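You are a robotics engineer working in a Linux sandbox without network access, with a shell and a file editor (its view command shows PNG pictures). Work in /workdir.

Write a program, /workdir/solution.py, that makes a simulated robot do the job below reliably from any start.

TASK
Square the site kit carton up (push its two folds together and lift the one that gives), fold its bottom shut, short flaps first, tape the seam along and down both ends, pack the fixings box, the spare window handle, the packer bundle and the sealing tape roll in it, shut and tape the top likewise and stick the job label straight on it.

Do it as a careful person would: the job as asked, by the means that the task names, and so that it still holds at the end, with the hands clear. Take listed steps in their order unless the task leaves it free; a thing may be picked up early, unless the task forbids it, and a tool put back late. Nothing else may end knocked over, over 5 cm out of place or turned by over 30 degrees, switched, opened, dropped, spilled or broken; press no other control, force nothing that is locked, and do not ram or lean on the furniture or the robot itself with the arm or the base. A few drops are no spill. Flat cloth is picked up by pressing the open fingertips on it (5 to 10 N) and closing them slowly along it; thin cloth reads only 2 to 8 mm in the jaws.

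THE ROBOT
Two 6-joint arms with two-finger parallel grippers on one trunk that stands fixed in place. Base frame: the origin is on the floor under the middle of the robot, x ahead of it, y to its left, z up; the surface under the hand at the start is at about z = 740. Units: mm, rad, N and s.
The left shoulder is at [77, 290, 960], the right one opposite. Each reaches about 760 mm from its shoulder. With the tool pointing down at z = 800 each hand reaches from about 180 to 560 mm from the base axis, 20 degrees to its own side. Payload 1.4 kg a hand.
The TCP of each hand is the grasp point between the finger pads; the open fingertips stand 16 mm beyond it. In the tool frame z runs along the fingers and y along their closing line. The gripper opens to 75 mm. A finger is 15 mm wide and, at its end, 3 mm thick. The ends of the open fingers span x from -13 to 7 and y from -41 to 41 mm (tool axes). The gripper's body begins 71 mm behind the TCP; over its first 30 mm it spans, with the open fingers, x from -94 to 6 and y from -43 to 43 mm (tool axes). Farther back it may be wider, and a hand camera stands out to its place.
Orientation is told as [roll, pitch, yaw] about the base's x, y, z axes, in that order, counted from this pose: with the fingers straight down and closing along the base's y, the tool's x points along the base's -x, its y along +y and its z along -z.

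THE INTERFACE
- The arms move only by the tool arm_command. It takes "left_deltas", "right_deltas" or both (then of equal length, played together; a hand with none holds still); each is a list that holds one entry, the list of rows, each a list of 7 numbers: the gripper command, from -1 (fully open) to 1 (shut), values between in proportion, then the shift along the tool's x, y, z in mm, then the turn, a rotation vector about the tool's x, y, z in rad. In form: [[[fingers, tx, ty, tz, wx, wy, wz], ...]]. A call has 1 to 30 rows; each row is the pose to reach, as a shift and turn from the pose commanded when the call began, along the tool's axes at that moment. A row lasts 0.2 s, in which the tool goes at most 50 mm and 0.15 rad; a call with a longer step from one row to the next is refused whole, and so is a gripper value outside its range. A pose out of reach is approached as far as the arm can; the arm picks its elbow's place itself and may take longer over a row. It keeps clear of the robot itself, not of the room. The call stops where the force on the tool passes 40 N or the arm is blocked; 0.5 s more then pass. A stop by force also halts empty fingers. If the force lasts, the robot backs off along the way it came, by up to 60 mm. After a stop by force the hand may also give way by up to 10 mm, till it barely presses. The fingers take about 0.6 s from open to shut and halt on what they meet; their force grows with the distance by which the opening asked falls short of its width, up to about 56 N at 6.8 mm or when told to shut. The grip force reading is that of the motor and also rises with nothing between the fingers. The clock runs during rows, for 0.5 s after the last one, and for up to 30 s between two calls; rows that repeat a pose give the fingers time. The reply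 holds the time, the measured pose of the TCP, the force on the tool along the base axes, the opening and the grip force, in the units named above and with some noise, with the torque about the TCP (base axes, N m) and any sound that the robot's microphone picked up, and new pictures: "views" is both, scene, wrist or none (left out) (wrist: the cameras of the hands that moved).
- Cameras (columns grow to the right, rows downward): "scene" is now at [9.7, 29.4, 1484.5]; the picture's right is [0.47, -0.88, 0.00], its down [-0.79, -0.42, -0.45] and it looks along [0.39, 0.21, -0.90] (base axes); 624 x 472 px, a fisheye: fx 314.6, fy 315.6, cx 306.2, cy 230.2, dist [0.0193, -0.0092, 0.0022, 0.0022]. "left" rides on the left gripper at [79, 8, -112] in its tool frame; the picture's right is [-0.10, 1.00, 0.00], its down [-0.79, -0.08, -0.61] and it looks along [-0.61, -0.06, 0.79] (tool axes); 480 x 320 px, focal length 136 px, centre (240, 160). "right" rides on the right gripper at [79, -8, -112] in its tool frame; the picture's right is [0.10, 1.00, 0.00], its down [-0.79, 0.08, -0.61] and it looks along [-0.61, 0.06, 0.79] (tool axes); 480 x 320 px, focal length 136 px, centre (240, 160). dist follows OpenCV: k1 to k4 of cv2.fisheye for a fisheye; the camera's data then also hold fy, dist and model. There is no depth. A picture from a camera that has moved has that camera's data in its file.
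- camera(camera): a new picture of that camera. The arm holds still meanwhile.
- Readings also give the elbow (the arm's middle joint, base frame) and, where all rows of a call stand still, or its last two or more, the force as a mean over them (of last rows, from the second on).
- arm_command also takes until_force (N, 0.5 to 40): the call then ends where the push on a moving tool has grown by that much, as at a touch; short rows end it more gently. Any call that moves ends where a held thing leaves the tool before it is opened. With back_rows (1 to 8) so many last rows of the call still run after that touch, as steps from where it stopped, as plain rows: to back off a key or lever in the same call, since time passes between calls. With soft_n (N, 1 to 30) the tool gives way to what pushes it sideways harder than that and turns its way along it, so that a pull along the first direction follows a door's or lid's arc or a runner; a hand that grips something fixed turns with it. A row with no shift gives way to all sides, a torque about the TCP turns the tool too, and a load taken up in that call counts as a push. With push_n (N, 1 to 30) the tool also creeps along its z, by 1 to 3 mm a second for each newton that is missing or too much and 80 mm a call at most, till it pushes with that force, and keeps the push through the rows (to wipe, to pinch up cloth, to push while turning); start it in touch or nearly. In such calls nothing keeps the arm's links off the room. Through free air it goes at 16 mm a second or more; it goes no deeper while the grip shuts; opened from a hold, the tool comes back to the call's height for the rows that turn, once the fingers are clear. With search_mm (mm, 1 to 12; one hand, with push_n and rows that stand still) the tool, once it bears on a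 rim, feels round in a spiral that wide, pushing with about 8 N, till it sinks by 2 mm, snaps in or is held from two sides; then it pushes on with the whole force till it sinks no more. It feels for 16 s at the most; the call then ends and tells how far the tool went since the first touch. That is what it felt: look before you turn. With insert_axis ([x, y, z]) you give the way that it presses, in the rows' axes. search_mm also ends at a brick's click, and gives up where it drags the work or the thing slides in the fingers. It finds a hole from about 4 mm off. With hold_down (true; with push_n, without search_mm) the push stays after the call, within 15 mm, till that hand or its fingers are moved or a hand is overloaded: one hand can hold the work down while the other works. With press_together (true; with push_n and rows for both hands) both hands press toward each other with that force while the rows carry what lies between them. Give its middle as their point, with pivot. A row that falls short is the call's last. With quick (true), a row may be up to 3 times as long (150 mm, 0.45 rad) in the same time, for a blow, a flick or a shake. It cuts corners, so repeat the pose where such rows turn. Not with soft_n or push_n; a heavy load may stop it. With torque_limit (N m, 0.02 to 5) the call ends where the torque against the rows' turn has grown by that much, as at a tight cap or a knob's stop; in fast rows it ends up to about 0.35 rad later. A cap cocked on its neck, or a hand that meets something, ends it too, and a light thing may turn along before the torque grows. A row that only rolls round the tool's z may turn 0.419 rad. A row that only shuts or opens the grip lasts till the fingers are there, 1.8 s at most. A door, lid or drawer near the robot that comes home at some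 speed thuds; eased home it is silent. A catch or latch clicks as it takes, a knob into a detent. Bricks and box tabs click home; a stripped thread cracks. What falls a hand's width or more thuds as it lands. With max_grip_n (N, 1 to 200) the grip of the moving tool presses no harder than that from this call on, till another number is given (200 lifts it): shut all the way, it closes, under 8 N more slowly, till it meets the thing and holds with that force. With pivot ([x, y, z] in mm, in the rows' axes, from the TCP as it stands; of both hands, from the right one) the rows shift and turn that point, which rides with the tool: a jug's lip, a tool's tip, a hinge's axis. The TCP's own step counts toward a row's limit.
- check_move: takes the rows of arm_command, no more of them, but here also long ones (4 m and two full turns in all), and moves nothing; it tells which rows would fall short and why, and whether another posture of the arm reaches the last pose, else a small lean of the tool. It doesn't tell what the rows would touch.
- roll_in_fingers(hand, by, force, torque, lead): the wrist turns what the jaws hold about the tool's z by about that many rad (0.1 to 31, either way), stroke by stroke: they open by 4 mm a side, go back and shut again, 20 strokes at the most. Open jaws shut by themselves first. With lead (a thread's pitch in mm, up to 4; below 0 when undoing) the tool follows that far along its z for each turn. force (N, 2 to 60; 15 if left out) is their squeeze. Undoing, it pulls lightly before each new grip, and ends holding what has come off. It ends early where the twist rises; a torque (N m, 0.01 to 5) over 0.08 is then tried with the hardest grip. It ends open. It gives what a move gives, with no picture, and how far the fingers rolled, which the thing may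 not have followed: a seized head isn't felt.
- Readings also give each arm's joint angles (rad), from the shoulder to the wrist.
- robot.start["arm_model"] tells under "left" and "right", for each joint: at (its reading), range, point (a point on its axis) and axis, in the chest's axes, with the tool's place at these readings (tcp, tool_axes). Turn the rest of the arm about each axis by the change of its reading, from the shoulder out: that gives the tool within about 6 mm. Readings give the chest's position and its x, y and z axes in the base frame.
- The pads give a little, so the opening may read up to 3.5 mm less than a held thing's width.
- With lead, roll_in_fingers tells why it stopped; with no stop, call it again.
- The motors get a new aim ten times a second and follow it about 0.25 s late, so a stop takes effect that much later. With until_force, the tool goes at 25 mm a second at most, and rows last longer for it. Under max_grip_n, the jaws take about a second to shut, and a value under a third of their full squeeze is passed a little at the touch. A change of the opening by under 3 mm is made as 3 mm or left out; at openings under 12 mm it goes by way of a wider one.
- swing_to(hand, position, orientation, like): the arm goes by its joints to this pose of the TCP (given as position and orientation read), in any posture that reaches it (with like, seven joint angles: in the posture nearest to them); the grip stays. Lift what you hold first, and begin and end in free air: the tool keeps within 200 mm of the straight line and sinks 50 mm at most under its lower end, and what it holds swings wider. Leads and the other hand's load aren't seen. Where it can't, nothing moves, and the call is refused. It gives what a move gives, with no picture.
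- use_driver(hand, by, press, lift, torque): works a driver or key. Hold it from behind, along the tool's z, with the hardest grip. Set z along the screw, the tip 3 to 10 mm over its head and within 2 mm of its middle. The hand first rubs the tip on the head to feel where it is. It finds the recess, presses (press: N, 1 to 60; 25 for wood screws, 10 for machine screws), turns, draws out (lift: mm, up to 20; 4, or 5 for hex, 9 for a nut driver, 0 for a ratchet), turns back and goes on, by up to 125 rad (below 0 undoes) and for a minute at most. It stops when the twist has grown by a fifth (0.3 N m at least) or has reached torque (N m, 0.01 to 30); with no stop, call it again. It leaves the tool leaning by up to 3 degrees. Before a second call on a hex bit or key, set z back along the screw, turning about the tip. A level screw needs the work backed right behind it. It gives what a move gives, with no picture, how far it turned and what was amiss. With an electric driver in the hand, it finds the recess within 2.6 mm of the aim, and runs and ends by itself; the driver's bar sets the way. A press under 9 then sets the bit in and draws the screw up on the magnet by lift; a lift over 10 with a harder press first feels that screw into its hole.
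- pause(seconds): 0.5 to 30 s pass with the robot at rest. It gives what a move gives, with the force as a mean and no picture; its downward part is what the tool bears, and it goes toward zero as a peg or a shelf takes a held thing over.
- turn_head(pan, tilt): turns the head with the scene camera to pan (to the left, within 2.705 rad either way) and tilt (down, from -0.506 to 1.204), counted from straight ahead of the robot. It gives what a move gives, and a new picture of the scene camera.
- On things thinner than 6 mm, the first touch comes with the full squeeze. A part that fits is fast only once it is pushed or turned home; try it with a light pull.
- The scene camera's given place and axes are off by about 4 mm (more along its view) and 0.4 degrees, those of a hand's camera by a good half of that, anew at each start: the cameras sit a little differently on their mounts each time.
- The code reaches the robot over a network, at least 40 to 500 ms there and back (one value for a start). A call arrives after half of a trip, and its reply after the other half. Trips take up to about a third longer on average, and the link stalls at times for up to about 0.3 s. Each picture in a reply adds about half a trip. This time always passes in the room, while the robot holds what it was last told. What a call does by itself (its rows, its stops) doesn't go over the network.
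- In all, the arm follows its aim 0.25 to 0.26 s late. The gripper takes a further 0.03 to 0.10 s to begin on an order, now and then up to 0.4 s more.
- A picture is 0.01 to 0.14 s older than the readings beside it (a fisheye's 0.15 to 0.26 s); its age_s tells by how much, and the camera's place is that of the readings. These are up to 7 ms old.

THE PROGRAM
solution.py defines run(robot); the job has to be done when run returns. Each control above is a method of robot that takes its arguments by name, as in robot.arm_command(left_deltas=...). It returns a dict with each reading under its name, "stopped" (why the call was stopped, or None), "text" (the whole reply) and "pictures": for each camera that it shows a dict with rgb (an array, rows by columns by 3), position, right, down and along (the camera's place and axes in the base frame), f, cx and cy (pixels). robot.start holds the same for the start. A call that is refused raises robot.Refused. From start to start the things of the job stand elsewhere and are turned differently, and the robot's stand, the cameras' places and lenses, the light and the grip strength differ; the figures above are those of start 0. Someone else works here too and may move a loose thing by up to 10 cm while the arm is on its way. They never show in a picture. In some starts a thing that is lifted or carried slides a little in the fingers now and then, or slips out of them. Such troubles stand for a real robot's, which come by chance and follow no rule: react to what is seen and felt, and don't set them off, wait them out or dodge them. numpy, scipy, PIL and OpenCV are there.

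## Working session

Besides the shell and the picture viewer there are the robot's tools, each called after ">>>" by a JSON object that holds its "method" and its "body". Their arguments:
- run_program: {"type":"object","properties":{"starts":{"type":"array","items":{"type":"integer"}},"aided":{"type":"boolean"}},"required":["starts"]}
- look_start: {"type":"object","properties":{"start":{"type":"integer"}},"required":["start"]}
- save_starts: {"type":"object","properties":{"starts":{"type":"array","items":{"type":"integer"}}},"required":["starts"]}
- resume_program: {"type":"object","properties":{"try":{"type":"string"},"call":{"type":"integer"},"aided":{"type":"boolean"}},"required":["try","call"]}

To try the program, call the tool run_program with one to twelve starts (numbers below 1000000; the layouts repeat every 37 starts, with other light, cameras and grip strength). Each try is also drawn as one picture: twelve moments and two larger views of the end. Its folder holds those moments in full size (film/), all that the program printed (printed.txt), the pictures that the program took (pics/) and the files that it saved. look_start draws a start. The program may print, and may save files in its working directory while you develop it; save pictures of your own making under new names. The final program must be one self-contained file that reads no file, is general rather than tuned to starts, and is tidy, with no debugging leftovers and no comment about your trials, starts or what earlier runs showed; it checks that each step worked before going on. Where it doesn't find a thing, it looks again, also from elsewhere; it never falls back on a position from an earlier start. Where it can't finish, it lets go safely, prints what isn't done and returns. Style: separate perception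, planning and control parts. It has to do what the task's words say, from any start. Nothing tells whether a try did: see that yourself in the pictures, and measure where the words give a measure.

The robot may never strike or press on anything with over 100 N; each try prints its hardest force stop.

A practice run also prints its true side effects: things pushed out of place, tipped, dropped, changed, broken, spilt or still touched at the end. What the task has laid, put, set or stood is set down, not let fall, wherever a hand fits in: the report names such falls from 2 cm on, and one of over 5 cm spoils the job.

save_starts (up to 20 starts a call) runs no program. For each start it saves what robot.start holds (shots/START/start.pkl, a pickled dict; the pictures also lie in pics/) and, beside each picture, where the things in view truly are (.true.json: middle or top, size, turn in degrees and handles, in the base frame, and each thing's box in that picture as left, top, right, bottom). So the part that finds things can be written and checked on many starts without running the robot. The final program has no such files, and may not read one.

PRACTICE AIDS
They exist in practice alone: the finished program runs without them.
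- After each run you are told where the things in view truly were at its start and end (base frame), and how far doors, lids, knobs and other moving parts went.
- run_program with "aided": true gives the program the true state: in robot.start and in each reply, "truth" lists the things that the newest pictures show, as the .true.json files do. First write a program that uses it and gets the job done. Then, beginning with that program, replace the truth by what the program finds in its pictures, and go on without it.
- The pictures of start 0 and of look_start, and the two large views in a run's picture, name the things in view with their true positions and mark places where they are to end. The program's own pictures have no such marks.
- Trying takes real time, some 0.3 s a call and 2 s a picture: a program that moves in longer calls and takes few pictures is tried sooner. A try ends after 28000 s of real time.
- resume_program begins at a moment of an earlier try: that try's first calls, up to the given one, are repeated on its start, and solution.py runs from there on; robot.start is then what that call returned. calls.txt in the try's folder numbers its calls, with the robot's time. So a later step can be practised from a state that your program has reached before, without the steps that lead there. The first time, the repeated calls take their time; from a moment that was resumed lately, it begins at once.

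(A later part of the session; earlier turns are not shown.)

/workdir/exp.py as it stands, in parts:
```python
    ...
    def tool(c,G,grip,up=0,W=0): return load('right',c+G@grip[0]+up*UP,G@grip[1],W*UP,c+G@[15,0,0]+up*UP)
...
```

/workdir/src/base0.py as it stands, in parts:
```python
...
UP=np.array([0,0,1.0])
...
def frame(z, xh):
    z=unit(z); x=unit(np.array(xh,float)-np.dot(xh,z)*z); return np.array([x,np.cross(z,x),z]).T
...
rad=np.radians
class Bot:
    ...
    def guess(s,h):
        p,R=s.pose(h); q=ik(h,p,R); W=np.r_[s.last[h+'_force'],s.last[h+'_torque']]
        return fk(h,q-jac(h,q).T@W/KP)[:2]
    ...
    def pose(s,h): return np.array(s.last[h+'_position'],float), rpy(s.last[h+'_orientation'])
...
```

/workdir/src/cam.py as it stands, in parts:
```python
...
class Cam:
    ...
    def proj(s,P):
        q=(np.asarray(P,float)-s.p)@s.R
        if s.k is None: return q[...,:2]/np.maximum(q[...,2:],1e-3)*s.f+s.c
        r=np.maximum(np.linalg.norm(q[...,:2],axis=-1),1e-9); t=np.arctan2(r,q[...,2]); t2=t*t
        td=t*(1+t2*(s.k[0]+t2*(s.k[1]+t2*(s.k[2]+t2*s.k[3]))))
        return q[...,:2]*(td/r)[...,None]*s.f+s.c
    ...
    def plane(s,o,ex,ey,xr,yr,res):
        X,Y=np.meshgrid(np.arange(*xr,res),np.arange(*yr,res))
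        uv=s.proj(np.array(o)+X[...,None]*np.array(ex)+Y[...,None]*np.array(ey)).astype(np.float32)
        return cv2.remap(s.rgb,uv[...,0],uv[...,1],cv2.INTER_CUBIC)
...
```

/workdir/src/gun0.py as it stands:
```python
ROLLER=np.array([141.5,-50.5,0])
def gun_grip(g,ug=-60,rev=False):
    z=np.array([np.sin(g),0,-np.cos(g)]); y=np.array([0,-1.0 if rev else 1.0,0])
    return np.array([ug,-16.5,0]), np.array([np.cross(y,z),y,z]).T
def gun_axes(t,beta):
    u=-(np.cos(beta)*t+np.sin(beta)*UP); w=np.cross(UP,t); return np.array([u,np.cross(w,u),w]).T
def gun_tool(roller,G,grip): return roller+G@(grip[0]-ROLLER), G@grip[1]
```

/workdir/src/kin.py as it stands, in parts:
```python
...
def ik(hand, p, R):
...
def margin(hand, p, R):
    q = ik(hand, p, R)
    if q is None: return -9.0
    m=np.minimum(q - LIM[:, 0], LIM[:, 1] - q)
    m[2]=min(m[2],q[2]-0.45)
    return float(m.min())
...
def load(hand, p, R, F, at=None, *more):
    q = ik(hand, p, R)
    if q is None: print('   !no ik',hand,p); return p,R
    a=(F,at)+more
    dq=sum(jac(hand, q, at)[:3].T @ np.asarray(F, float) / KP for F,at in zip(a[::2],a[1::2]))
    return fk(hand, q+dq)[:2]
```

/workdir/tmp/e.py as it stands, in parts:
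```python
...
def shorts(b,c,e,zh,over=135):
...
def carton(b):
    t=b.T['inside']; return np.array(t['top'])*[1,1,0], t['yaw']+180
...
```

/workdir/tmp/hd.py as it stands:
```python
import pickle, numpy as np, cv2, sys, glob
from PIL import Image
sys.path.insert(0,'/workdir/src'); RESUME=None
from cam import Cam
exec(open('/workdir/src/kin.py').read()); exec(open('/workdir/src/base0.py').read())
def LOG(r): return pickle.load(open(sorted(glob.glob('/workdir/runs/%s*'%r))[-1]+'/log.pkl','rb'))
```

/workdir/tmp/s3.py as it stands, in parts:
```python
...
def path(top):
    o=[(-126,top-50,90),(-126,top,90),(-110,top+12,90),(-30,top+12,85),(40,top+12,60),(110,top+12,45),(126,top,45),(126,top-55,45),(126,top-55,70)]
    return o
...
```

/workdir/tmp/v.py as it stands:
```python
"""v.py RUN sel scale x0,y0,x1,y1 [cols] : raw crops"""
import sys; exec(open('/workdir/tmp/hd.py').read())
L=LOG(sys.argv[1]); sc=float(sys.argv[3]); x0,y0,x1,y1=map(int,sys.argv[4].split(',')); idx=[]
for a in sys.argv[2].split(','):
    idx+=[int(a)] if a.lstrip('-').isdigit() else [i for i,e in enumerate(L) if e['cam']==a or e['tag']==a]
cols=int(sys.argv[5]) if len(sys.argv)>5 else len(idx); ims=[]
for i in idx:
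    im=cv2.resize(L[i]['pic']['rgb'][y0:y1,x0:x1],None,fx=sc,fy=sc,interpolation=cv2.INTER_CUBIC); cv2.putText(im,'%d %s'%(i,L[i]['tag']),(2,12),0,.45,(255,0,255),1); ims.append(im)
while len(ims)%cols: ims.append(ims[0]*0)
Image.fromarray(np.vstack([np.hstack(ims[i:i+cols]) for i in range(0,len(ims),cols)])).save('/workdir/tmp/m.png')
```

View /workdir/tmp/m.png

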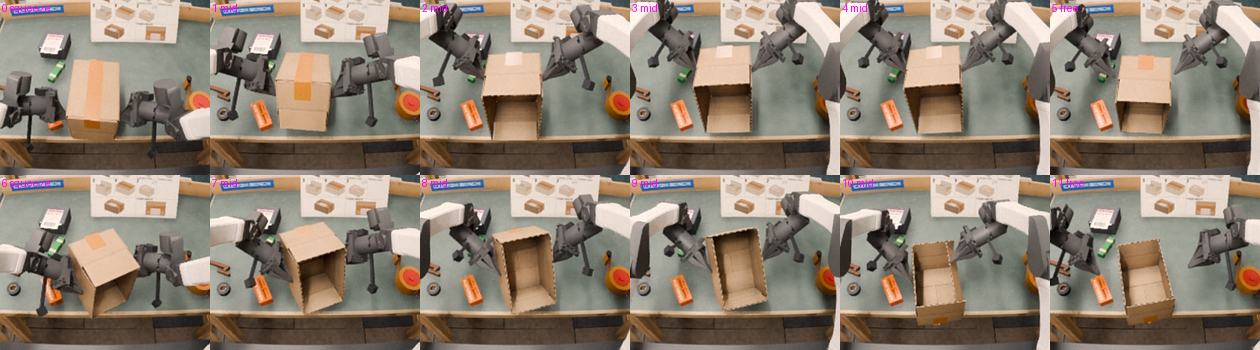

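```bash
cd /workdir
cat src/body.py; cat > tmp/a.py <<'E'
exec(open('/workdir/tmp/hd.py').read()); exec(open('/workdir/src/gun0.py').read())
def dirv(d): return np.array([np.cos(rad(d)),np.sin(rad(d)),0])
def tape_margin(c,a,top,grip,b2=42):
    t=-dirv(a); h0=top+12; ms=[]
    for s,h,be,F in ((-150,h0+15,85,0*UP),(-150,h0-60,88,0*UP),(-125,h0-60,88,7*t),(-125,h0-20,88,7*t),(-105,h0,85,-7*UP),(-77,h0,84,-7*UP),(0,h0,60,-7*UP),(55,h0,b2,-7*UP),(104,h0,b2,-7*UP),(147,h0-20,b2,0*UP),(125,h0-20,b2,-7*t),(125,h0-60,b2,-7*t),(125,h0-60,60,-5*t),(150,h0-50,50,0*UP)):
        G=gun_axes(t,rad(be)); P=np.r_[c,0]+s*t+h*UP; p,R=gun_tool(P,G,grip)
        if ik('right',p,R) is None: ms.append(-9); continue
        ms.append(margin('right',*load('right',p,R,F,P,5*UP,P+G@([15,0,0]-ROLLER))))
    return np.array(ms)
if __name__=='__main__':
  for g in (15,25):
    grip=gun_grip(rad(g),-55,True)
    for a in (10,0,-10,-20,-30):
      print('gamma',g,'yaw',a,'   x=350,370,390,410,430  | top')
      for y in (120,60,0,-60,-120,-180):
        o='%5d '%y
        for top in (915.5,844):
          for x in range(350,431,20):
            m=tape_margin((x,y),a,top,grip); o+=' %5.2f/%x'%(m.min(),m.argmin()) if m.min()>0 else '    .  %x'%m.argmin()
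          o+=' |'
        print(o)
E
python3 tmp/a.py
```

```text
# spheres: (x, y, z, r) in the tool frame
def hand_spheres(opening=0):
    o=opening/2; S=[]
    for s in (1,-1):
        S+=[(-3,s*(o+1),9,7),(-6,s*(o+3),-5,10),(-10,s*(o+6),-22,14),(-20,s*(o+10),-42,21),(-48,s*(o+6),-52,20)]
        S+=[(x,s*22,-80,28) for x in (-18,-70)]
    S+=[(-44,0,z,32) for z in (-115,-140,-165)]+[(90,0,-120,17),(60,0,-118,8),(35,0,-116,8),(10,0,-114,10)]
    return np.array(S,float)
def arm_spheres(hand,q,opening=0):
    p,R,P,A=fk(hand,q); H=hand_spheres(opening); C=[p+H[:,:3]@R.T]; r=[H[:,3]]
    x0=-A[4]*(1 if hand=='left' else -1); way=unit(P[4]-P[3])
    fore=P[3]-P[2]; f=unit(fore); n=np.cross(f,A[1]); 
    C.append(np.array([P[4]-x0*d+way*e for d,e in ((35,0),(62,0),(62,-35),(35,-60))]+[P[3]])); r.append(np.array([32,32,28,30,40.]))
    C.append(np.array([P[2]+fore*t+n*30*(1-t) for t in np.linspace(0,0.85,7)])); r.append(np.array([58,52,42,36,34,34,34.]))
    C.append(np.array([P[1]+(P[2]-P[1])*t for t in np.linspace(0,0.85,6)])); r.append(np.array([55,45,42,42,45,52.]))
    return np.vstack(C),np.concatenate(r)
GUN=np.array([(u,-16.5,0,17) for u in (-140,-115,-90,-65,-40)]+[(31.5+26*np.cos(a),7+26*np.sin(a),0,33) for a in np.arange(6)*np.pi/3]+[(-15,-5,-10,28),(100,-25,0,28),(125,-40,14,14),(125,-40,-14,14)],float)
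def gap(a,b): return (np.linalg.norm(a[0][:,None]-b[0][None],axis=-1)-a[1][:,None]-b[1][None]).min()
def box_gap(a,c,E,half):
    d=np.abs((a[0]-c)@E)-half
    return (np.linalg.norm(np.maximum(d,0),axis=1)+np.minimum(d.max(1),0)-a[1]).min()
gamma 15 yaw 10    x=350,370,390,410,430  | top
  120     .  0    .  0    .  0    .  0    .  0 |    .  0    .  0    .  0    .  0    .  0 |
   60     .  0    .  0    .  0    .  0    .  0 |    .  0    .  0    .  0    .  0    .  0 |
    0     .  0    .  0    .  0    .  0    .  0 |    .  b    .  0    .  0    .  0    .  0 |
  -60     .  0    .  0    .  0    .  0    .  0 |    .  b    .  0    .  0    .  0    .  0 |
 -120     .  0    .  0    .  0    .  0    .  0 |    .  0    .  0    .  0    .  0    .  0 |
 -180     .  0    .  0    .  0    .  0    .  0 |    .  0    .  0    .  0    .  0    .  0 |
gamma 15 yaw 0    x=350,370,390,410,430  | top
  120     .  0    .  0    .  0    .  0    .  0 |  0.35/0  0.07/0    .  0    .  0    .  0 |
   60     .  0    .  0    .  0    .  0    .  0 |  0.22/b  0.22/b  0.12/0    .  0    .  0 |
    0   0.20/0    .  0    .  0    .  0    .  0 |  0.03/b  0.03/b  0.04/b    .  0    .  0 |
  -60   0.14/0    .  0    .  0    .  0    .  0 |    .  b    .  b    .  b    .  0    .  0 |
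 -120     .  0    .  0    .  0    .  0    .  0 |    .  b    .  b    .  0    .  0    .  0 |
 -180     .  0    .  0    .  0    .  0    .  0 |    .  0    .  0    .  0    .  0    .  0 |
gamma 15 yaw -10    x=350,370,390,410,430  | top
  120   0.34/0  0.08/0    .  0    .  0    .  0 |  0.56/2  0.54/2  0.43/0  0.19/0    .  0 |
   60   0.46/2  0.38/0  0.13/0    .  0    .  0 |  0.43/b  0.42/b  0.42/b  0.41/2  0.22/0 |
    0   0.34/2  0.33/2  0.30/0    .  0    .  0 |  0.21/b  0.20/b  0.20/b  0.20/b  0.22/b |
  -60   0.23/2  0.23/2  0.22/2    .  0    .  0 |  0.03/b  0.02/b  0.01/b  0.02/b  0.03/b |
 -120   0.14/2  0.14/2  0.03/0    .  0    .  0 |    .  b    .  b    .  b    .  b    .  b |
 -180     .  3    .  0    .  0    .  0    .  0 |    .  c    .  b    .  b    .  b    .  0 |
gamma 15 yaw -20    x=350,370,390,410,430  | top
  120   0.69/0  0.56/0  0.40/0  0.18/0    .  0 |  0.71/a  0.71/2  0.69/2  0.64/0  0.48/0 |
   60   0.61/2  0.60/2  0.58/2  0.43/0  0.21/0 |  0.61/2  0.60/2  0.58/2  0.56/2  0.55/2 |
    0   0.48/2  0.47/2  0.46/2  0.45/2  0.36/0 |  0.43/b  0.42/b  0.41/b  0.41/b  0.42/b |
  -60   0.35/2  0.34/2  0.34/2  0.33/2  0.33/2 |  0.21/b  0.20/b  0.19/b  0.19/b  0.20/b |
 -120   0.22/2  0.22/2  0.22/2  0.22/2  0.22/2 |  0.04/b  0.02/b  0.01/b  0.01/b  0.02/b |
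 -180   0.13/2  0.14/2  0.14/2  0.14/0    .  0 |    .  b    .  b    .  b    .  b    .  b |
gamma 15 yaw -30    x=350,370,390,410,430  | top
  120   0.56/a  0.60/a  0.64/a  0.60/0  0.44/0 |  0.56/a  0.60/a  0.64/a  0.69/a  0.73/a |
   60   0.54/a  0.59/a  0.64/a  0.69/a  0.62/0 |  0.54/a  0.59/a  0.64/a  0.69/a  0.72/2 |
    0   0.51/a  0.57/a  0.61/2  0.60/2  0.59/2 |  0.51/a  0.57/a  0.61/2  0.60/2  0.59/2 |
  -60   0.47/a  0.48/2  0.47/2  0.47/2  0.46/2 |  0.40/c  0.40/c  0.41/b  0.41/b  0.42/b |
 -120   0.33/2  0.33/2  0.33/2  0.34/2  0.34/2 |  0.22/b  0.20/b  0.19/b  0.19/b  0.20/b |
 -180   0.20/2  0.20/2  0.21/2  0.22/2  0.23/2 |  0.05/b  0.03/b  0.01/b  0.01/b  0.01/b |
gamma 25 yaw 10    x=350,370,390,410,430  | top
  120     .  0    .  0    .  0    .  0    .  0 |    .  0    .  0    .  0    .  0    .  0 |
   60     .  0    .  0    .  0    .  0    .  0 |    .  0    .  0    .  0    .  0    .  0 |
    0     .  0    .  0    .  0    .  0    .  0 |    .  0    .  0    .  0    .  0    .  0 |
  -60     .  0    .  0    .  0    .  0    .  0 |    .  0    .  0    .  0    .  0    .  0 |
 -120     .  0    .  0    .  0    .  0    .  0 |    .  0    .  0    .  0    .  0    .  0 |
 -180     .  0    .  0    .  0    .  0    .  0 |    .  0    .  0    .  0    .  0    .  0 |
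gamma 25 yaw 0    x=350,370,390,410,430  | top
  120     .  0    .  0    .  0    .  0    .  0 |    .  0    .  0    .  0    .  0    .  0 |
   60     .  0    .  0    .  0    .  0    .  0 |  0.16/0    .  0    .  0    .  0    .  0 |
    0     .  0    .  0    .  0    .  0    .  0 |  0.17/b  0.05/0    .  0    .  0    .  0 |
  -60     .  0    .  0    .  0    .  0    .  0 |  0.06/b  0.05/b    .  0    .  0    .  0 |
 -120     .  0    .  0    .  0    .  0    .  0 |  0.07/3    .  0    .  0    .  0    .  0 |
 -180     .  0    .  0    .  0    .  0    .  0 |    .  0    .  0    .  0    .  0    .  0 |
gamma 25 yaw -10    x=350,370,390,410,430  | top
  120     .  0    .  0    .  0    .  0    .  0 |  0.40/0  0.18/0    .  0    .  0    .  0 |
   60     .  0    .  0    .  0    .  0    .  0 |  0.55/2  0.45/0  0.24/0    .  0    .  0 |
    0   0.22/0    .  0    .  0    .  0    .  0 |  0.36/b  0.35/b  0.34/b  0.14/0    .  0 |
  -60   0.25/0    .  0    .  0    .  0    .  0 |  0.19/b  0.17/b  0.16/b  0.15/b    .  0 |
 -120   0.09/0    .  0    .  0    .  0    .  0 |  0.10/b  0.07/b  0.05/b  0.02/0    .  0 |
 -180     .  0    .  0    .  0    .  0    .  0 |    .  7  0.05/3    .  b    .  0    .  0 |
gamma 25 yaw -20    x=350,370,390,410,430  | top
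  120   0.27/0    .  0    .  0    .  0    .  0 |  0.56/a  0.61/a  0.46/0  0.25/0    .  0 |
   60   0.50/0  0.33/0  0.08/0    .  0    .  0 |  0.53/a  0.59/a  0.64/a  0.49/0  0.29/0 |
    0   0.50/b  0.47/0  0.28/0    .  0    .  0 |  0.50/a  0.56/a  0.55/2  0.54/2  0.43/0 |
  -60   0.44/b  0.46/2  0.31/0  0.01/0    .  0 |  0.39/b  0.36/b  0.35/b  0.34/b  0.34/b |
 -120   0.36/b  0.37/2  0.20/0    .  0    .  0 |  0.23/b  0.19/b  0.17/b  0.16/b  0.16/b |
 -180   0.13/3  0.10/3    .  0    .  0    .  0 |  0.16/b  0.10/b  0.07/b  0.06/b  0.05/b |
gamma 25 yaw -30    x=350,370,390,410,430  | top
  120   0.42/b  0.46/b  0.32/0  0.08/0    .  0 |  0.42/b  0.46/b  0.50/b  0.54/b  0.49/0 |
   60   0.40/b  0.45/b  0.49/b  0.37/0  0.14/0 |  0.40/b  0.45/a  0.49/a  0.54/a  0.59/a |
    0   0.38/b  0.43/b  0.48/b  0.49/0  0.31/0 |  0.38/a  0.43/a  0.48/a  0.54/a  0.59/a |
  -60   0.35/b  0.41/b  0.47/b  0.52/0  0.35/0 |  0.35/a  0.41/a  0.47/a  0.54/a  0.56/2 |
 -120   0.30/b  0.37/b  0.45/b  0.46/2  0.27/0 |  0.30/b  0.37/a  0.37/b  0.35/b  0.35/b |
 -180   0.23/b  0.32/b  0.37/2  0.27/0    .  0 |  0.23/b  0.22/b  0.19/b  0.17/b  0.17/b |
```

```bash
cd /workdir; cat > tmp/a.py <<'E'
exec(open('/workdir/tmp/hd.py').read())
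ims=[]
for n in (8,9,14,20,26,27,31,35,17,13,32,7):
    s=pickle.load(open('shots/%d/start.pkl'%n,'rb')); c=Cam(s['pictures']['scene'])
    im=c.plane([900,700,740],[0,-1,0],[-1,0,0],(0,1400),(0,780),3.5).copy()
    for x in (300,500,700): cv2.line(im,(0,int((900-x)/3.5)),(8,int((900-x)/3.5)),(255,0,255),1)
    for y in (400,200,0,-200,-400): cv2.line(im,(int((700-y)/3.5),215),(int((700-y)/3.5),223),(255,0,255),1)
    cv2.putText(im,str(n),(2,14),0,.5,(255,0,255),1); ims.append(im)
Image.fromarray(np.vstack([np.hstack(ims[i:i+3]) for i in range(0,12,3)])).save('tmp/m.png')
E
python3 tmp/a.py
```

```text
(no output)
```

View /workdir/tmp/m.png

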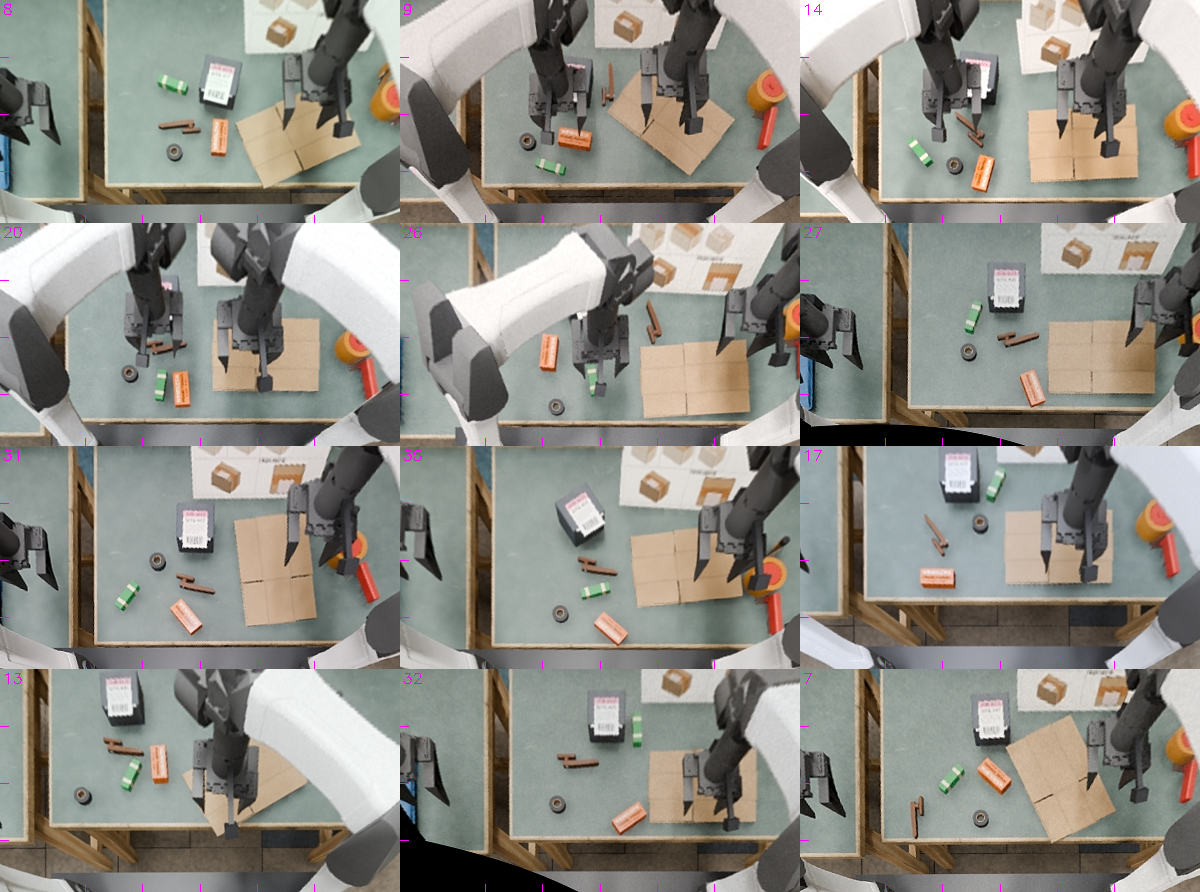

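```bash
cd /workdir
cat > tmp/a.py <<'E'
exec(open('/workdir/tmp/hd.py').read())
import json
ch=[];ft=[];sz={}
for n in range(37):
    s=pickle.load(open('shots/%d/start.pkl'%n,'rb')); ch.append(np.r_[s['chest position'],np.ravel(s['chest axes'])])
    T=json.load(open(glob.glob('shots/%d/pics/*scene.true.json'%n)[0]))
    if n==0: print(list(s.keys())); print([ (k,type(v)) for k,v in s['pictures']['scene'].items()]); print(type(T))
    for t in (T if isinstance(T,list) else T['things']):
        if 'size' in t: sz.setdefault(t['name'],set()).add((tuple(t['size']),tuple(t.get('foot_top_z',()))))
    if n%6==0: print(n,np.round(s['left_position']),np.round(s['left_orientation'],1),np.round(s['right_position']),np.round(s['right_orientation'],1),s['head pan, tilt'],[round(s['pictures'][c]['f'],1) for c in ('scene','left','right')],s['pictures']['scene']['rgb'].shape)
print(np.ptp(ch,axis=0))
for k,v in sz.items(): print(k,v)
E
python3 tmp/a.py; ls shots
```

```text
['stopped', 'text', 'clock', 'left_position', 'left_orientation', 'left_force', 'left_torque', 'left_opening', 'left_gripper_force', 'left_joint angles', 'left_elbow', 'right_position', 'right_orientation', 'right_force', 'right_torque', 'right_opening', 'right_gripper_force', 'right_joint angles', 'right_elbow', 'chest position', 'chest axes', 'head pan, tilt', 'pictures', 'arm_model']
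[('position', <class 'numpy.ndarray'>), ('right', <class 'numpy.ndarray'>), ('down', <class 'numpy.ndarray'>), ('along', <class 'numpy.ndarray'>), ('f', <class 'float'>), ('cx', <class 'float'>), ('cy', <class 'float'>), ('fy', <class 'float'>), ('dist', <class 'numpy.ndarray'>), ('model', <class 'str'>), ('age_s', <class 'float'>), ('rgb', <class 'numpy.ndarray'>)]
<class 'dict'>
0 [308. 138. 982.] [ 0. -0. -0.] [ 354. -175.  956.] [ 0. -0.  0.] [0.487, 1.108] [314.6, 136.0, 136.0] (472, 624, 3)
6 [277. 442. 992.] [-0.  0.  0.] [ 294. -158. 1018.] [ 0. -0.  0.] [0.468, 1.201] [314.6, 136.0, 136.0] (472, 624, 3)
12 [298. 399. 955.] [-0.  0.  0.] [ 287. -264.  956.] [0. 0. 0.] [-0.475, 1.004] [314.6, 136.0, 136.0] (472, 624, 3)
18 [277. 446. 995.] [0. 0. 0.] [ 293. -160. 1009.] [ 0. -0. -0.] [0.065, 1.201] [314.6, 136.0, 136.0] (472, 624, 3)
24 [ 278.  442. 1003.] [0. 0. 0.] [ 305. -136.  957.] [ 0. -0. -0.] [0.044, 1.201] [314.6, 136.0, 136.0] (472, 624, 3)
30 [314. 539. 957.] [ 0. -0.  0.] [ 305. -137.  956.] [ 0. -0.  0.] [-0.094, 1.201] [314.6, 136.0, 136.0] (472, 624, 3)
36 [340. 200. 956.] [-0. -0. -0.] [322. -83. 956.] [ 0. -0.  0.] [0.134, 0.965] [314.6, 136.0, 136.0] (472, 624, 3)
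[0.4 0.4 0.2 0.  0.  0.  0.  0.  0.  0.  0.  0. ]
fixings box {((110.0, 50.0, 32.0), (740.0, 772.0))}
site kit carton inside {((208.0, 138.0), ())}
spare window handle {((142.0, 40.0, 18.0), (740.0, 758.0))}
packer bundle {((100.0, 29.0, 24.0), (740.0, 764.0))}
sealing tape roll {((54.0, 54.0, 20.0), (740.0, 760.0))}
job label {((76.0, 114.0, 0.0), (814.0, 816.0))}
label feeder {((120.0, 118.0, 75.0), (740.0, 815.0))}
leaflet {((420.0, 193.0, 265.0), (740.0, 1005.0))}
site kit carton {((220.0, 96.0, 4.0), (740.0, 743.0))}
red tape gun {((307.0, 125.0, 58.0), (740.0, 798.0))}
0
1
10
11
12
13
14
15
16
17
18
19
2
20
21
22
23
24
25
26
27
28
29
3
30
31
32
33
34
35
36
4
5
6
7
8
9
```

```bash
cd /workdir; python3 - <<'E'
exec(open('/workdir/tmp/hd.py').read())
for r in ('041','042'):
    print(r,[(i,e['cam'][0],e['tag']) for i,e in enumerate(LOG(r))])
E
python3 tmp/v.py 042 scene 2 220,110,420,300 3
```

```text
041 [(0, 's', ''), (1, 's', ''), (2, 'l', 'look'), (3, 'l', 'look')]
042 [(0, 'l', 'above'), (1, 'l', 'held'), (2, 's', 'held'), (3, 's', ''), (4, 's', ''), (5, 's', ''), (6, 's', 'released'), (7, 's', 'side'), (8, 'l', 'side'), (9, 's', ''), (10, 's', ''), (11, 'l', 'look'), (12, 'l', 'look'), (13, 'l', 'look')]
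```

View /workdir/tmp/m.png

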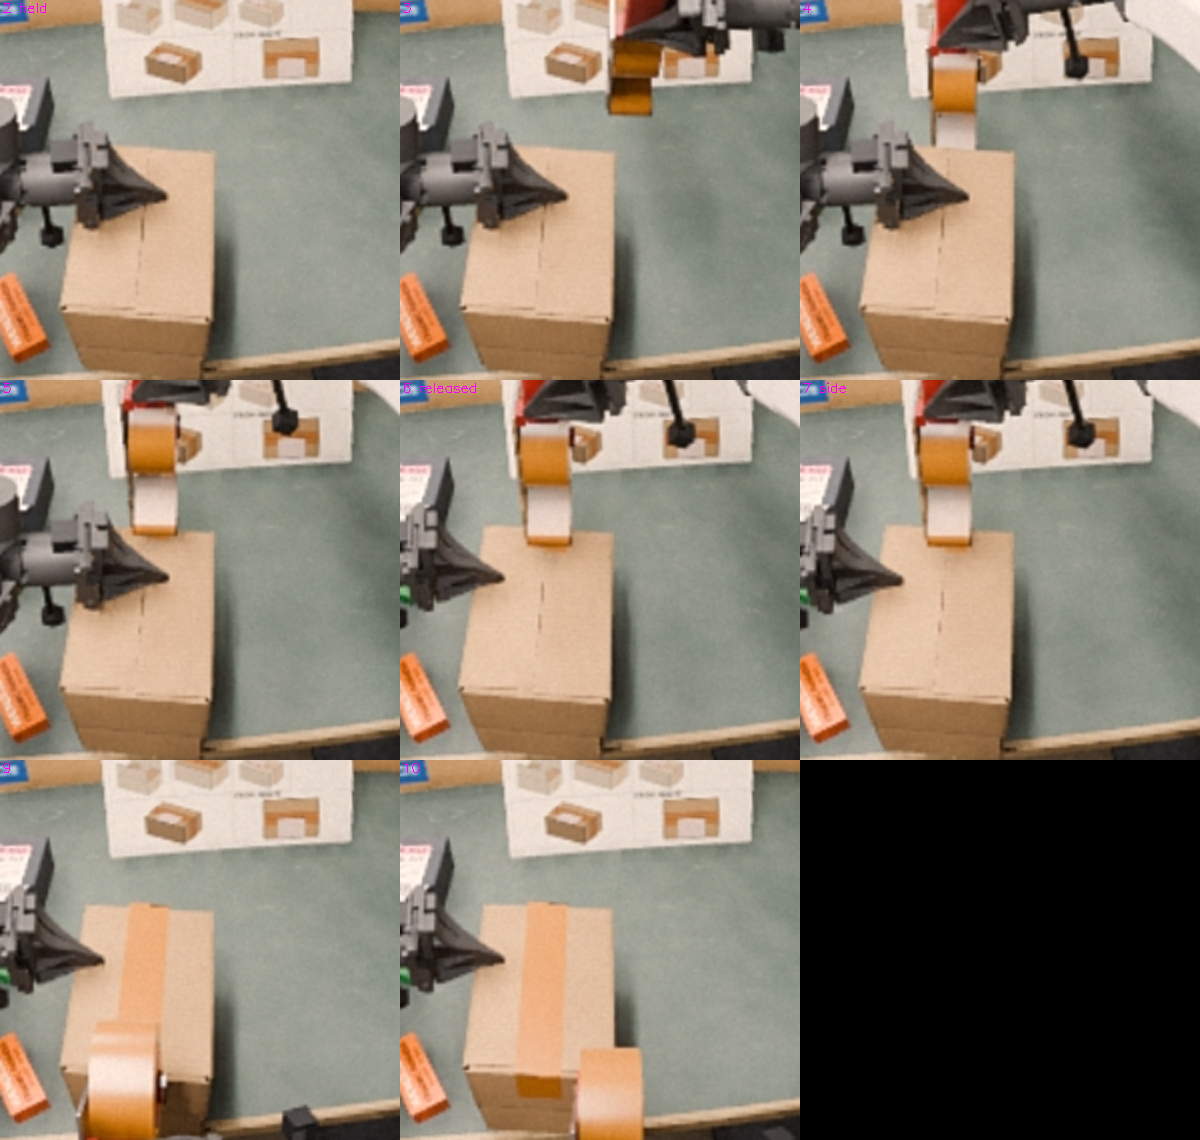

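```bash
mkdir -p /workdir/prog; cd /workdir
cat > prog/10_geometry.py <<'E'
# --------------------------------------------------------------------------------------
# Geometry
# --------------------------------------------------------------------------------------

UP = np.array([0.0, 0.0, 1.0])
TOOL_DOWN = np.diag([-1.0, 1.0, -1.0])
CORNERS = np.array(list(itertools.product((-1.0, 1.0), repeat=3)))

Pose = namedtuple("Pose", "p R")
Box = namedtuple("Box", "centre axes half")
Spot = namedtuple("Spot", "x y yaw")  # a place on the bench, yaw in degrees


def sin(degrees):
    return math.sin(math.radians(degrees))


def cos(degrees):
    return math.cos(math.radians(degrees))


def wrap(degrees, period=360.0):
    return (degrees + period / 2) % period - period / 2


def cross(a, b):
    return np.array([a[1] * b[2] - a[2] * b[1], a[2] * b[0] - a[0] * b[2],
                     a[0] * b[1] - a[1] * b[0]])


def unit(v):
    return np.asarray(v, float) / np.linalg.norm(v)


def heading(degrees):
    return np.array([cos(degrees), sin(degrees), 0.0])


def bearing(v):
    return math.degrees(math.atan2(v[1], v[0]))


def about_z(degrees):
    return np.array([heading(degrees), heading(degrees + 90), UP]).T


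def about_y(degrees):
    c, s = cos(degrees), sin(degrees)
    return np.array([[c, 0, s], [0, 1, 0], [-s, 0, c]])


def rotation(vector):
    return cv2.Rodrigues(np.asarray(vector, float))[0]


def turn_between(a, b):
    """The rotation vector, in the axes a, that leads to the axes b."""
    return Rotation.from_matrix(a.T @ b).as_rotvec()


def tool_axes(along, closing):
    """Tool axes with the fingers along one vector, closing as near as can be along another."""
    z = unit(along)
    y = unit(closing - np.dot(closing, z) * z)
    return np.array([cross(y, z), y, z]).T


def pose_of(spot, z=TABLE):
    return Pose(np.array([spot.x, spot.y, z]), about_z(spot.yaw))


def point(frame, *local):
    return frame.p + frame.R @ np.array(local, float)


def compose(frame, local):
    return Pose(point(frame, *local.p), frame.R @ local.R)


def raised(pose, height):
    return Pose(pose.p + height * UP, pose.R)


def blend(a, b, t):
    return Pose(a.p + (b.p - a.p) * t, a.R @ rotation(turn_between(a.R, b.R) * t))


def between(a, b, t):
    return Spot(*(np.array(a) + (np.array(b) - np.array(a)) * t))


def apart(a, b):
    return math.hypot(a[0] - b[0], a[1] - b[1])


def block(frame, low, high):
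    """The box between two corners that are given in a frame."""
    low, high = np.array(low, float), np.array(high, float)
    return Box(point(frame, *(low + high) / 2), frame.R, np.abs(high - low) / 2)


def corners(box):
    return box.centre + (CORNERS * box.half) @ box.axes.T


def gap_to_boxes(balls, boxes):
    """The least distance of balls (rows of x, y, z, radius) from boxes; below 0 if they overlap."""
    if not len(boxes) or not len(balls):
        return math.inf
    centres, axes, halves = (np.array(part) for part in zip(*boxes))
    out = np.abs((balls[None, :, :3] - centres[:, None]) @ axes) - halves[:, None]
    distance = np.linalg.norm(np.maximum(out, 0), axis=2) + np.minimum(out.max(axis=2), 0)
    return float((distance - balls[:, 3]).min())


def gap_between_balls(a, b):
    return float((cdist(a[:, :3], b[:, :3]) - a[:, 3:] - b[:, 3]).min())


def gap_on_bench(a, b):
    """How far two boxes are apart seen from above, along the edge that parts them best."""
    ways = np.hstack([a.axes, b.axes])[:2].T
    ways = np.array([unit(way) for way in ways if np.linalg.norm(way) > 0.5])
    sa, sb = corners(a)[:, :2] @ ways.T, corners(b)[:, :2] @ ways.T
    return float(np.maximum(sa.min(0) - sb.max(0), sb.min(0) - sa.max(0)).max())


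E
cat > prog/00_head.py <<'E'
"""Erects, packs, tapes and labels the site kit carton.

The file has these parts: geometry; models of the robot and of the things; perception;
planning; control; and the job, which ties them together. Lengths are in mm, forces in N,
joint angles in rad and all other angles in degrees.
"""

import itertools
import math
from collections import namedtuple

import cv2
import numpy as np
from scipy.optimize import minimize
from scipy.spatial.distance import cdist
from scipy.spatial.transform import Rotation

TABLE = 740.0


E
cat > prog/20_arm.py <<'E'
# --------------------------------------------------------------------------------------
# Model of the robot
# --------------------------------------------------------------------------------------

SIDE = {"left": 1.0, "right": -1.0}
OTHER = {"left": "right", "right": "left"}
LIMITS = np.array([[-2.583, 3.019], [-1.536, 2.059], [0.45, 3.054],
                   [-1.536, 1.536], [0.035, 3.107], [-2.059, 2.059]])
STIFFNESS = np.array([80.0, 80.0, 80.0, 10.0, 10.0, 10.0])  # N m per rad
UPPER_ARM, FOREARM, ELBOW_OFFSET, WRIST_LINK = 264.0, 245.0, 60.0, 74.0
WRIST_TO_TCP = np.array([44.0, 0.0, 166.3])
FINGERTIP = np.array([-3.0, 0.0, 16.0])
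WIDE_OPEN = 75.0


def shoulder(hand):
    return np.array([60.0, 300.0 * SIDE[hand], 960.0])


def inverse(hand, pose):
    """Joint angles for a pose; the elbow's angle passes its limit if the pose is too far off."""
    x, z = pose.R[:, 0], pose.R[:, 2]
    wrist = pose.p - pose.R @ WRIST_TO_TCP - shoulder(hand)
    swing = math.atan2(wrist[1], wrist[0])
    out = np.array([math.cos(swing), math.sin(swing), 0.0])
    aside = math.asin(max(-1.0, min(1.0, z[1] * out[0] - z[0] * out[1])))
    pitch = math.atan2(-z[2], z @ out)
    if pitch < -2:
        pitch += 2 * math.pi
    r = math.hypot(wrist[0], wrist[1]) - 20.0 - WRIST_LINK * math.cos(pitch)
    h = wrist[2] + WRIST_LINK * math.sin(pitch)
    a, b = UPPER_ARM, math.hypot(FOREARM, ELBOW_OFFSET)
    d = min(max(math.hypot(r, h), 20.0), a + b - 0.01)
    lift = math.atan2(r, h) - math.acos((a * a + d * d - b * b) / (2 * a * d))
    elbow = (math.pi - math.acos((a * a + b * b - d * d) / (2 * a * b))
             + math.atan2(ELBOW_OFFSET, FOREARM))
    flex = pitch - (lift + elbow - math.pi / 2)
    elbow -= max(0.0, math.hypot(r, h) - d) / 200
    unrolled = -math.sin(pitch) * out - math.cos(pitch) * UP
    roll = math.atan2(cross(unrolled, x) @ z, unrolled @ x)
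    s = SIDE[hand]
    return np.array([-s * swing, lift, elbow, flex, math.pi / 2 + s * aside, -s * roll])


def chain(hand, q):
    """The tool's pose, and a point on and the direction of each joint's axis."""
    s = SIDE[hand]
    out = np.array([math.cos(q[0]), -s * math.sin(q[0]), 0.0])
    across = np.array([-out[1], out[0], 0.0])

    def way(pitch):
        return math.cos(pitch) * out - math.sin(pitch) * UP

    fore = q[1] + q[2] - math.pi / 2
    pitch, aside, roll = fore + q[3], s * (q[4] - math.pi / 2), -s * q[5]
    root = shoulder(hand) + 20.0 * out
    elbow = root + UPPER_ARM * way(q[1] - math.pi / 2)
    flexor = elbow + FOREARM * way(fore) + ELBOW_OFFSET * way(fore - math.pi / 2)
    wrist = flexor + WRIST_LINK * way(pitch)
    z = math.cos(aside) * way(pitch) + math.sin(aside) * across
    unrolled = way(pitch + math.pi / 2)
    x = math.cos(roll) * unrolled + math.sin(roll) * cross(z, unrolled)
    R = np.array([x, cross(z, x), z]).T
    points = np.array([shoulder(hand), root, elbow, flexor, wrist, wrist])
    axes = np.array([-s * UP, across, across, across, -s * unrolled, -s * z])
    return Pose(wrist + R @ WRIST_TO_TCP, R), points, axes


def forward(hand, q):
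    return chain(hand, q)[0]


def joint_margin(q):
    return float(np.minimum(q - LIMITS[:, 0], LIMITS[:, 1] - q).min())


def loaded(hand, pose, *loads):
    """The pose to command so that the soft arm stands at a pose while it exerts (force, point)s."""
    if not any(np.any(force) for force, _ in loads):
        return pose
    q = inverse(hand, pose)
    _, points, axes = chain(hand, q)
    torque = sum(np.cross(axes, at - points) @ force for force, at in loads) / 1000
    return forward(hand, q + torque / STIFFNESS)


def reachable(hand, pose):
    """The pose itself, or a near one that keeps inside the joints' limits."""
    q = inverse(hand, pose)
    if joint_margin(q) > 0.015:
        return pose
    return forward(hand, np.clip(q, LIMITS[:, 0] + 0.015, LIMITS[:, 1] - 0.015))


FINGER_BALLS = np.array([(-3, 1, 11, 5), (-8, 2, 4, 6), (1, 2, 2, 5), (-13, 3, -8, 9), (-2, 3, -9, 8),
                         (-22, 5, -22, 12), (-6, 5, -23, 11), (-42, 8, -38, 15), (-10, 8, -42, 15),
                         (-70, 8, -56, 14)], float)
PALM_BALLS = np.array([(x, y, -80, 22) for x in (-16, -44, -72) for y in (-21, 21)]
                      + [(-44, 0, z, 31) for z in (-115, -140, -165)]
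                      + [(90, 0, -120, 16), (62, 0, -118, 7), (38, 0, -116, 7), (14, 0, -114, 9)],
                      float)


def hand_balls(opening):
    finger = FINGER_BALLS + [0, opening / 2, 0, 0]
    return np.vstack([finger, finger * [1, -1, 1, 1], PALM_BALLS])


def carried_by(pose, balls):
    return np.hstack([pose.p + balls[:, :3] @ pose.R.T, balls[:, 3:]])


def arm_balls(hand, q, on_tool):
    """Balls that fill the arm, after those that ride on its tool."""
    pose, (_, root, elbow, flexor, wrist, _), axes = chain(hand, q)
    back, link = SIDE[hand] * axes[4], unit(wrist - flexor)
    offset = cross(unit(flexor - elbow), axes[1])
    balls = [(*wrist - back * d - link * e, r)
             for d, e, r in ((35, 0, 32), (60, 0, 31), (60, 35, 28), (35, 60, 30), (0, 74, 40))]
    balls += [(*elbow + (flexor - elbow) * t + offset * 30 * (1 - t), r)
              for t, r in zip(np.linspace(0, 0.85, 7), (58, 52, 42, 36, 34, 34, 34))]
    balls += [(*root + (elbow - root) * t, r)
              for t, r in zip(np.linspace(0.2, 0.85, 5), (45, 42, 42, 45, 52))]
    return np.vstack([carried_by(pose, on_tool), balls])


E
cat > tmp/h2.py <<'E'
import pickle, sys, glob, json, time
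from PIL import Image
for f in sorted(glob.glob('/workdir/prog/[0-8]*.py')): exec(compile(open(f).read(),f,'exec'))
np.set_printoptions(precision=2, suppress=True, linewidth=160)
def LOG(r): return pickle.load(open(sorted(glob.glob('/workdir/runs/%s*'%r))[-1]+'/log.pkl','rb'))
def save(ims,cols,name='/workdir/tmp/m.png'):
    H=max(i.shape[0] for i in ims); W=max(i.shape[1] for i in ims); ims=[np.pad(i,((0,H-i.shape[0]),(0,W-i.shape[1]),(0,0))) for i in ims]
    while len(ims)%cols: ims.append(ims[0]*0)
    Image.fromarray(np.vstack([np.hstack(ims[i:i+cols]) for i in range(0,len(ims),cols)])).save(name)
def text(im,s,y=12): cv2.putText(im,s,(2,y),0,.42,(255,0,255),1); return im
E
cat > tmp/a.py <<'E'
exec(open('/workdir/tmp/h2.py').read())
sys.path.insert(0,'/workdir/src'); from cam import Cam
ims=[]
for r,i in (('047',0),('047',2),('042',2),('049',3)):
    e=LOG(r)[i]; c=Cam(e['pic']); k=3; x0,y0=130,70
    im=cv2.resize(e['pic']['rgb'][y0:y0+240,x0:x0+220],None,fx=k,fy=k,interpolation=cv2.INTER_CUBIC)
    for h in ('left',):
        q=np.delete(e['last'][h+'_joint angles'],2); B=arm_balls(h,q,hand_balls(e['last'][h+'_opening']))
        for b in B:
            u=(c.proj(b[:3])+.5-[x0,y0])*k; cv2.circle(im,tuple(int(v) for v in u),int(b[3]/np.linalg.norm(b[:3]-c.p)*315*k),(255,255,0),1)
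    ims.append(im)
save(ims,2)
E
python3 tmp/a.py
```

```text
(no output)
```

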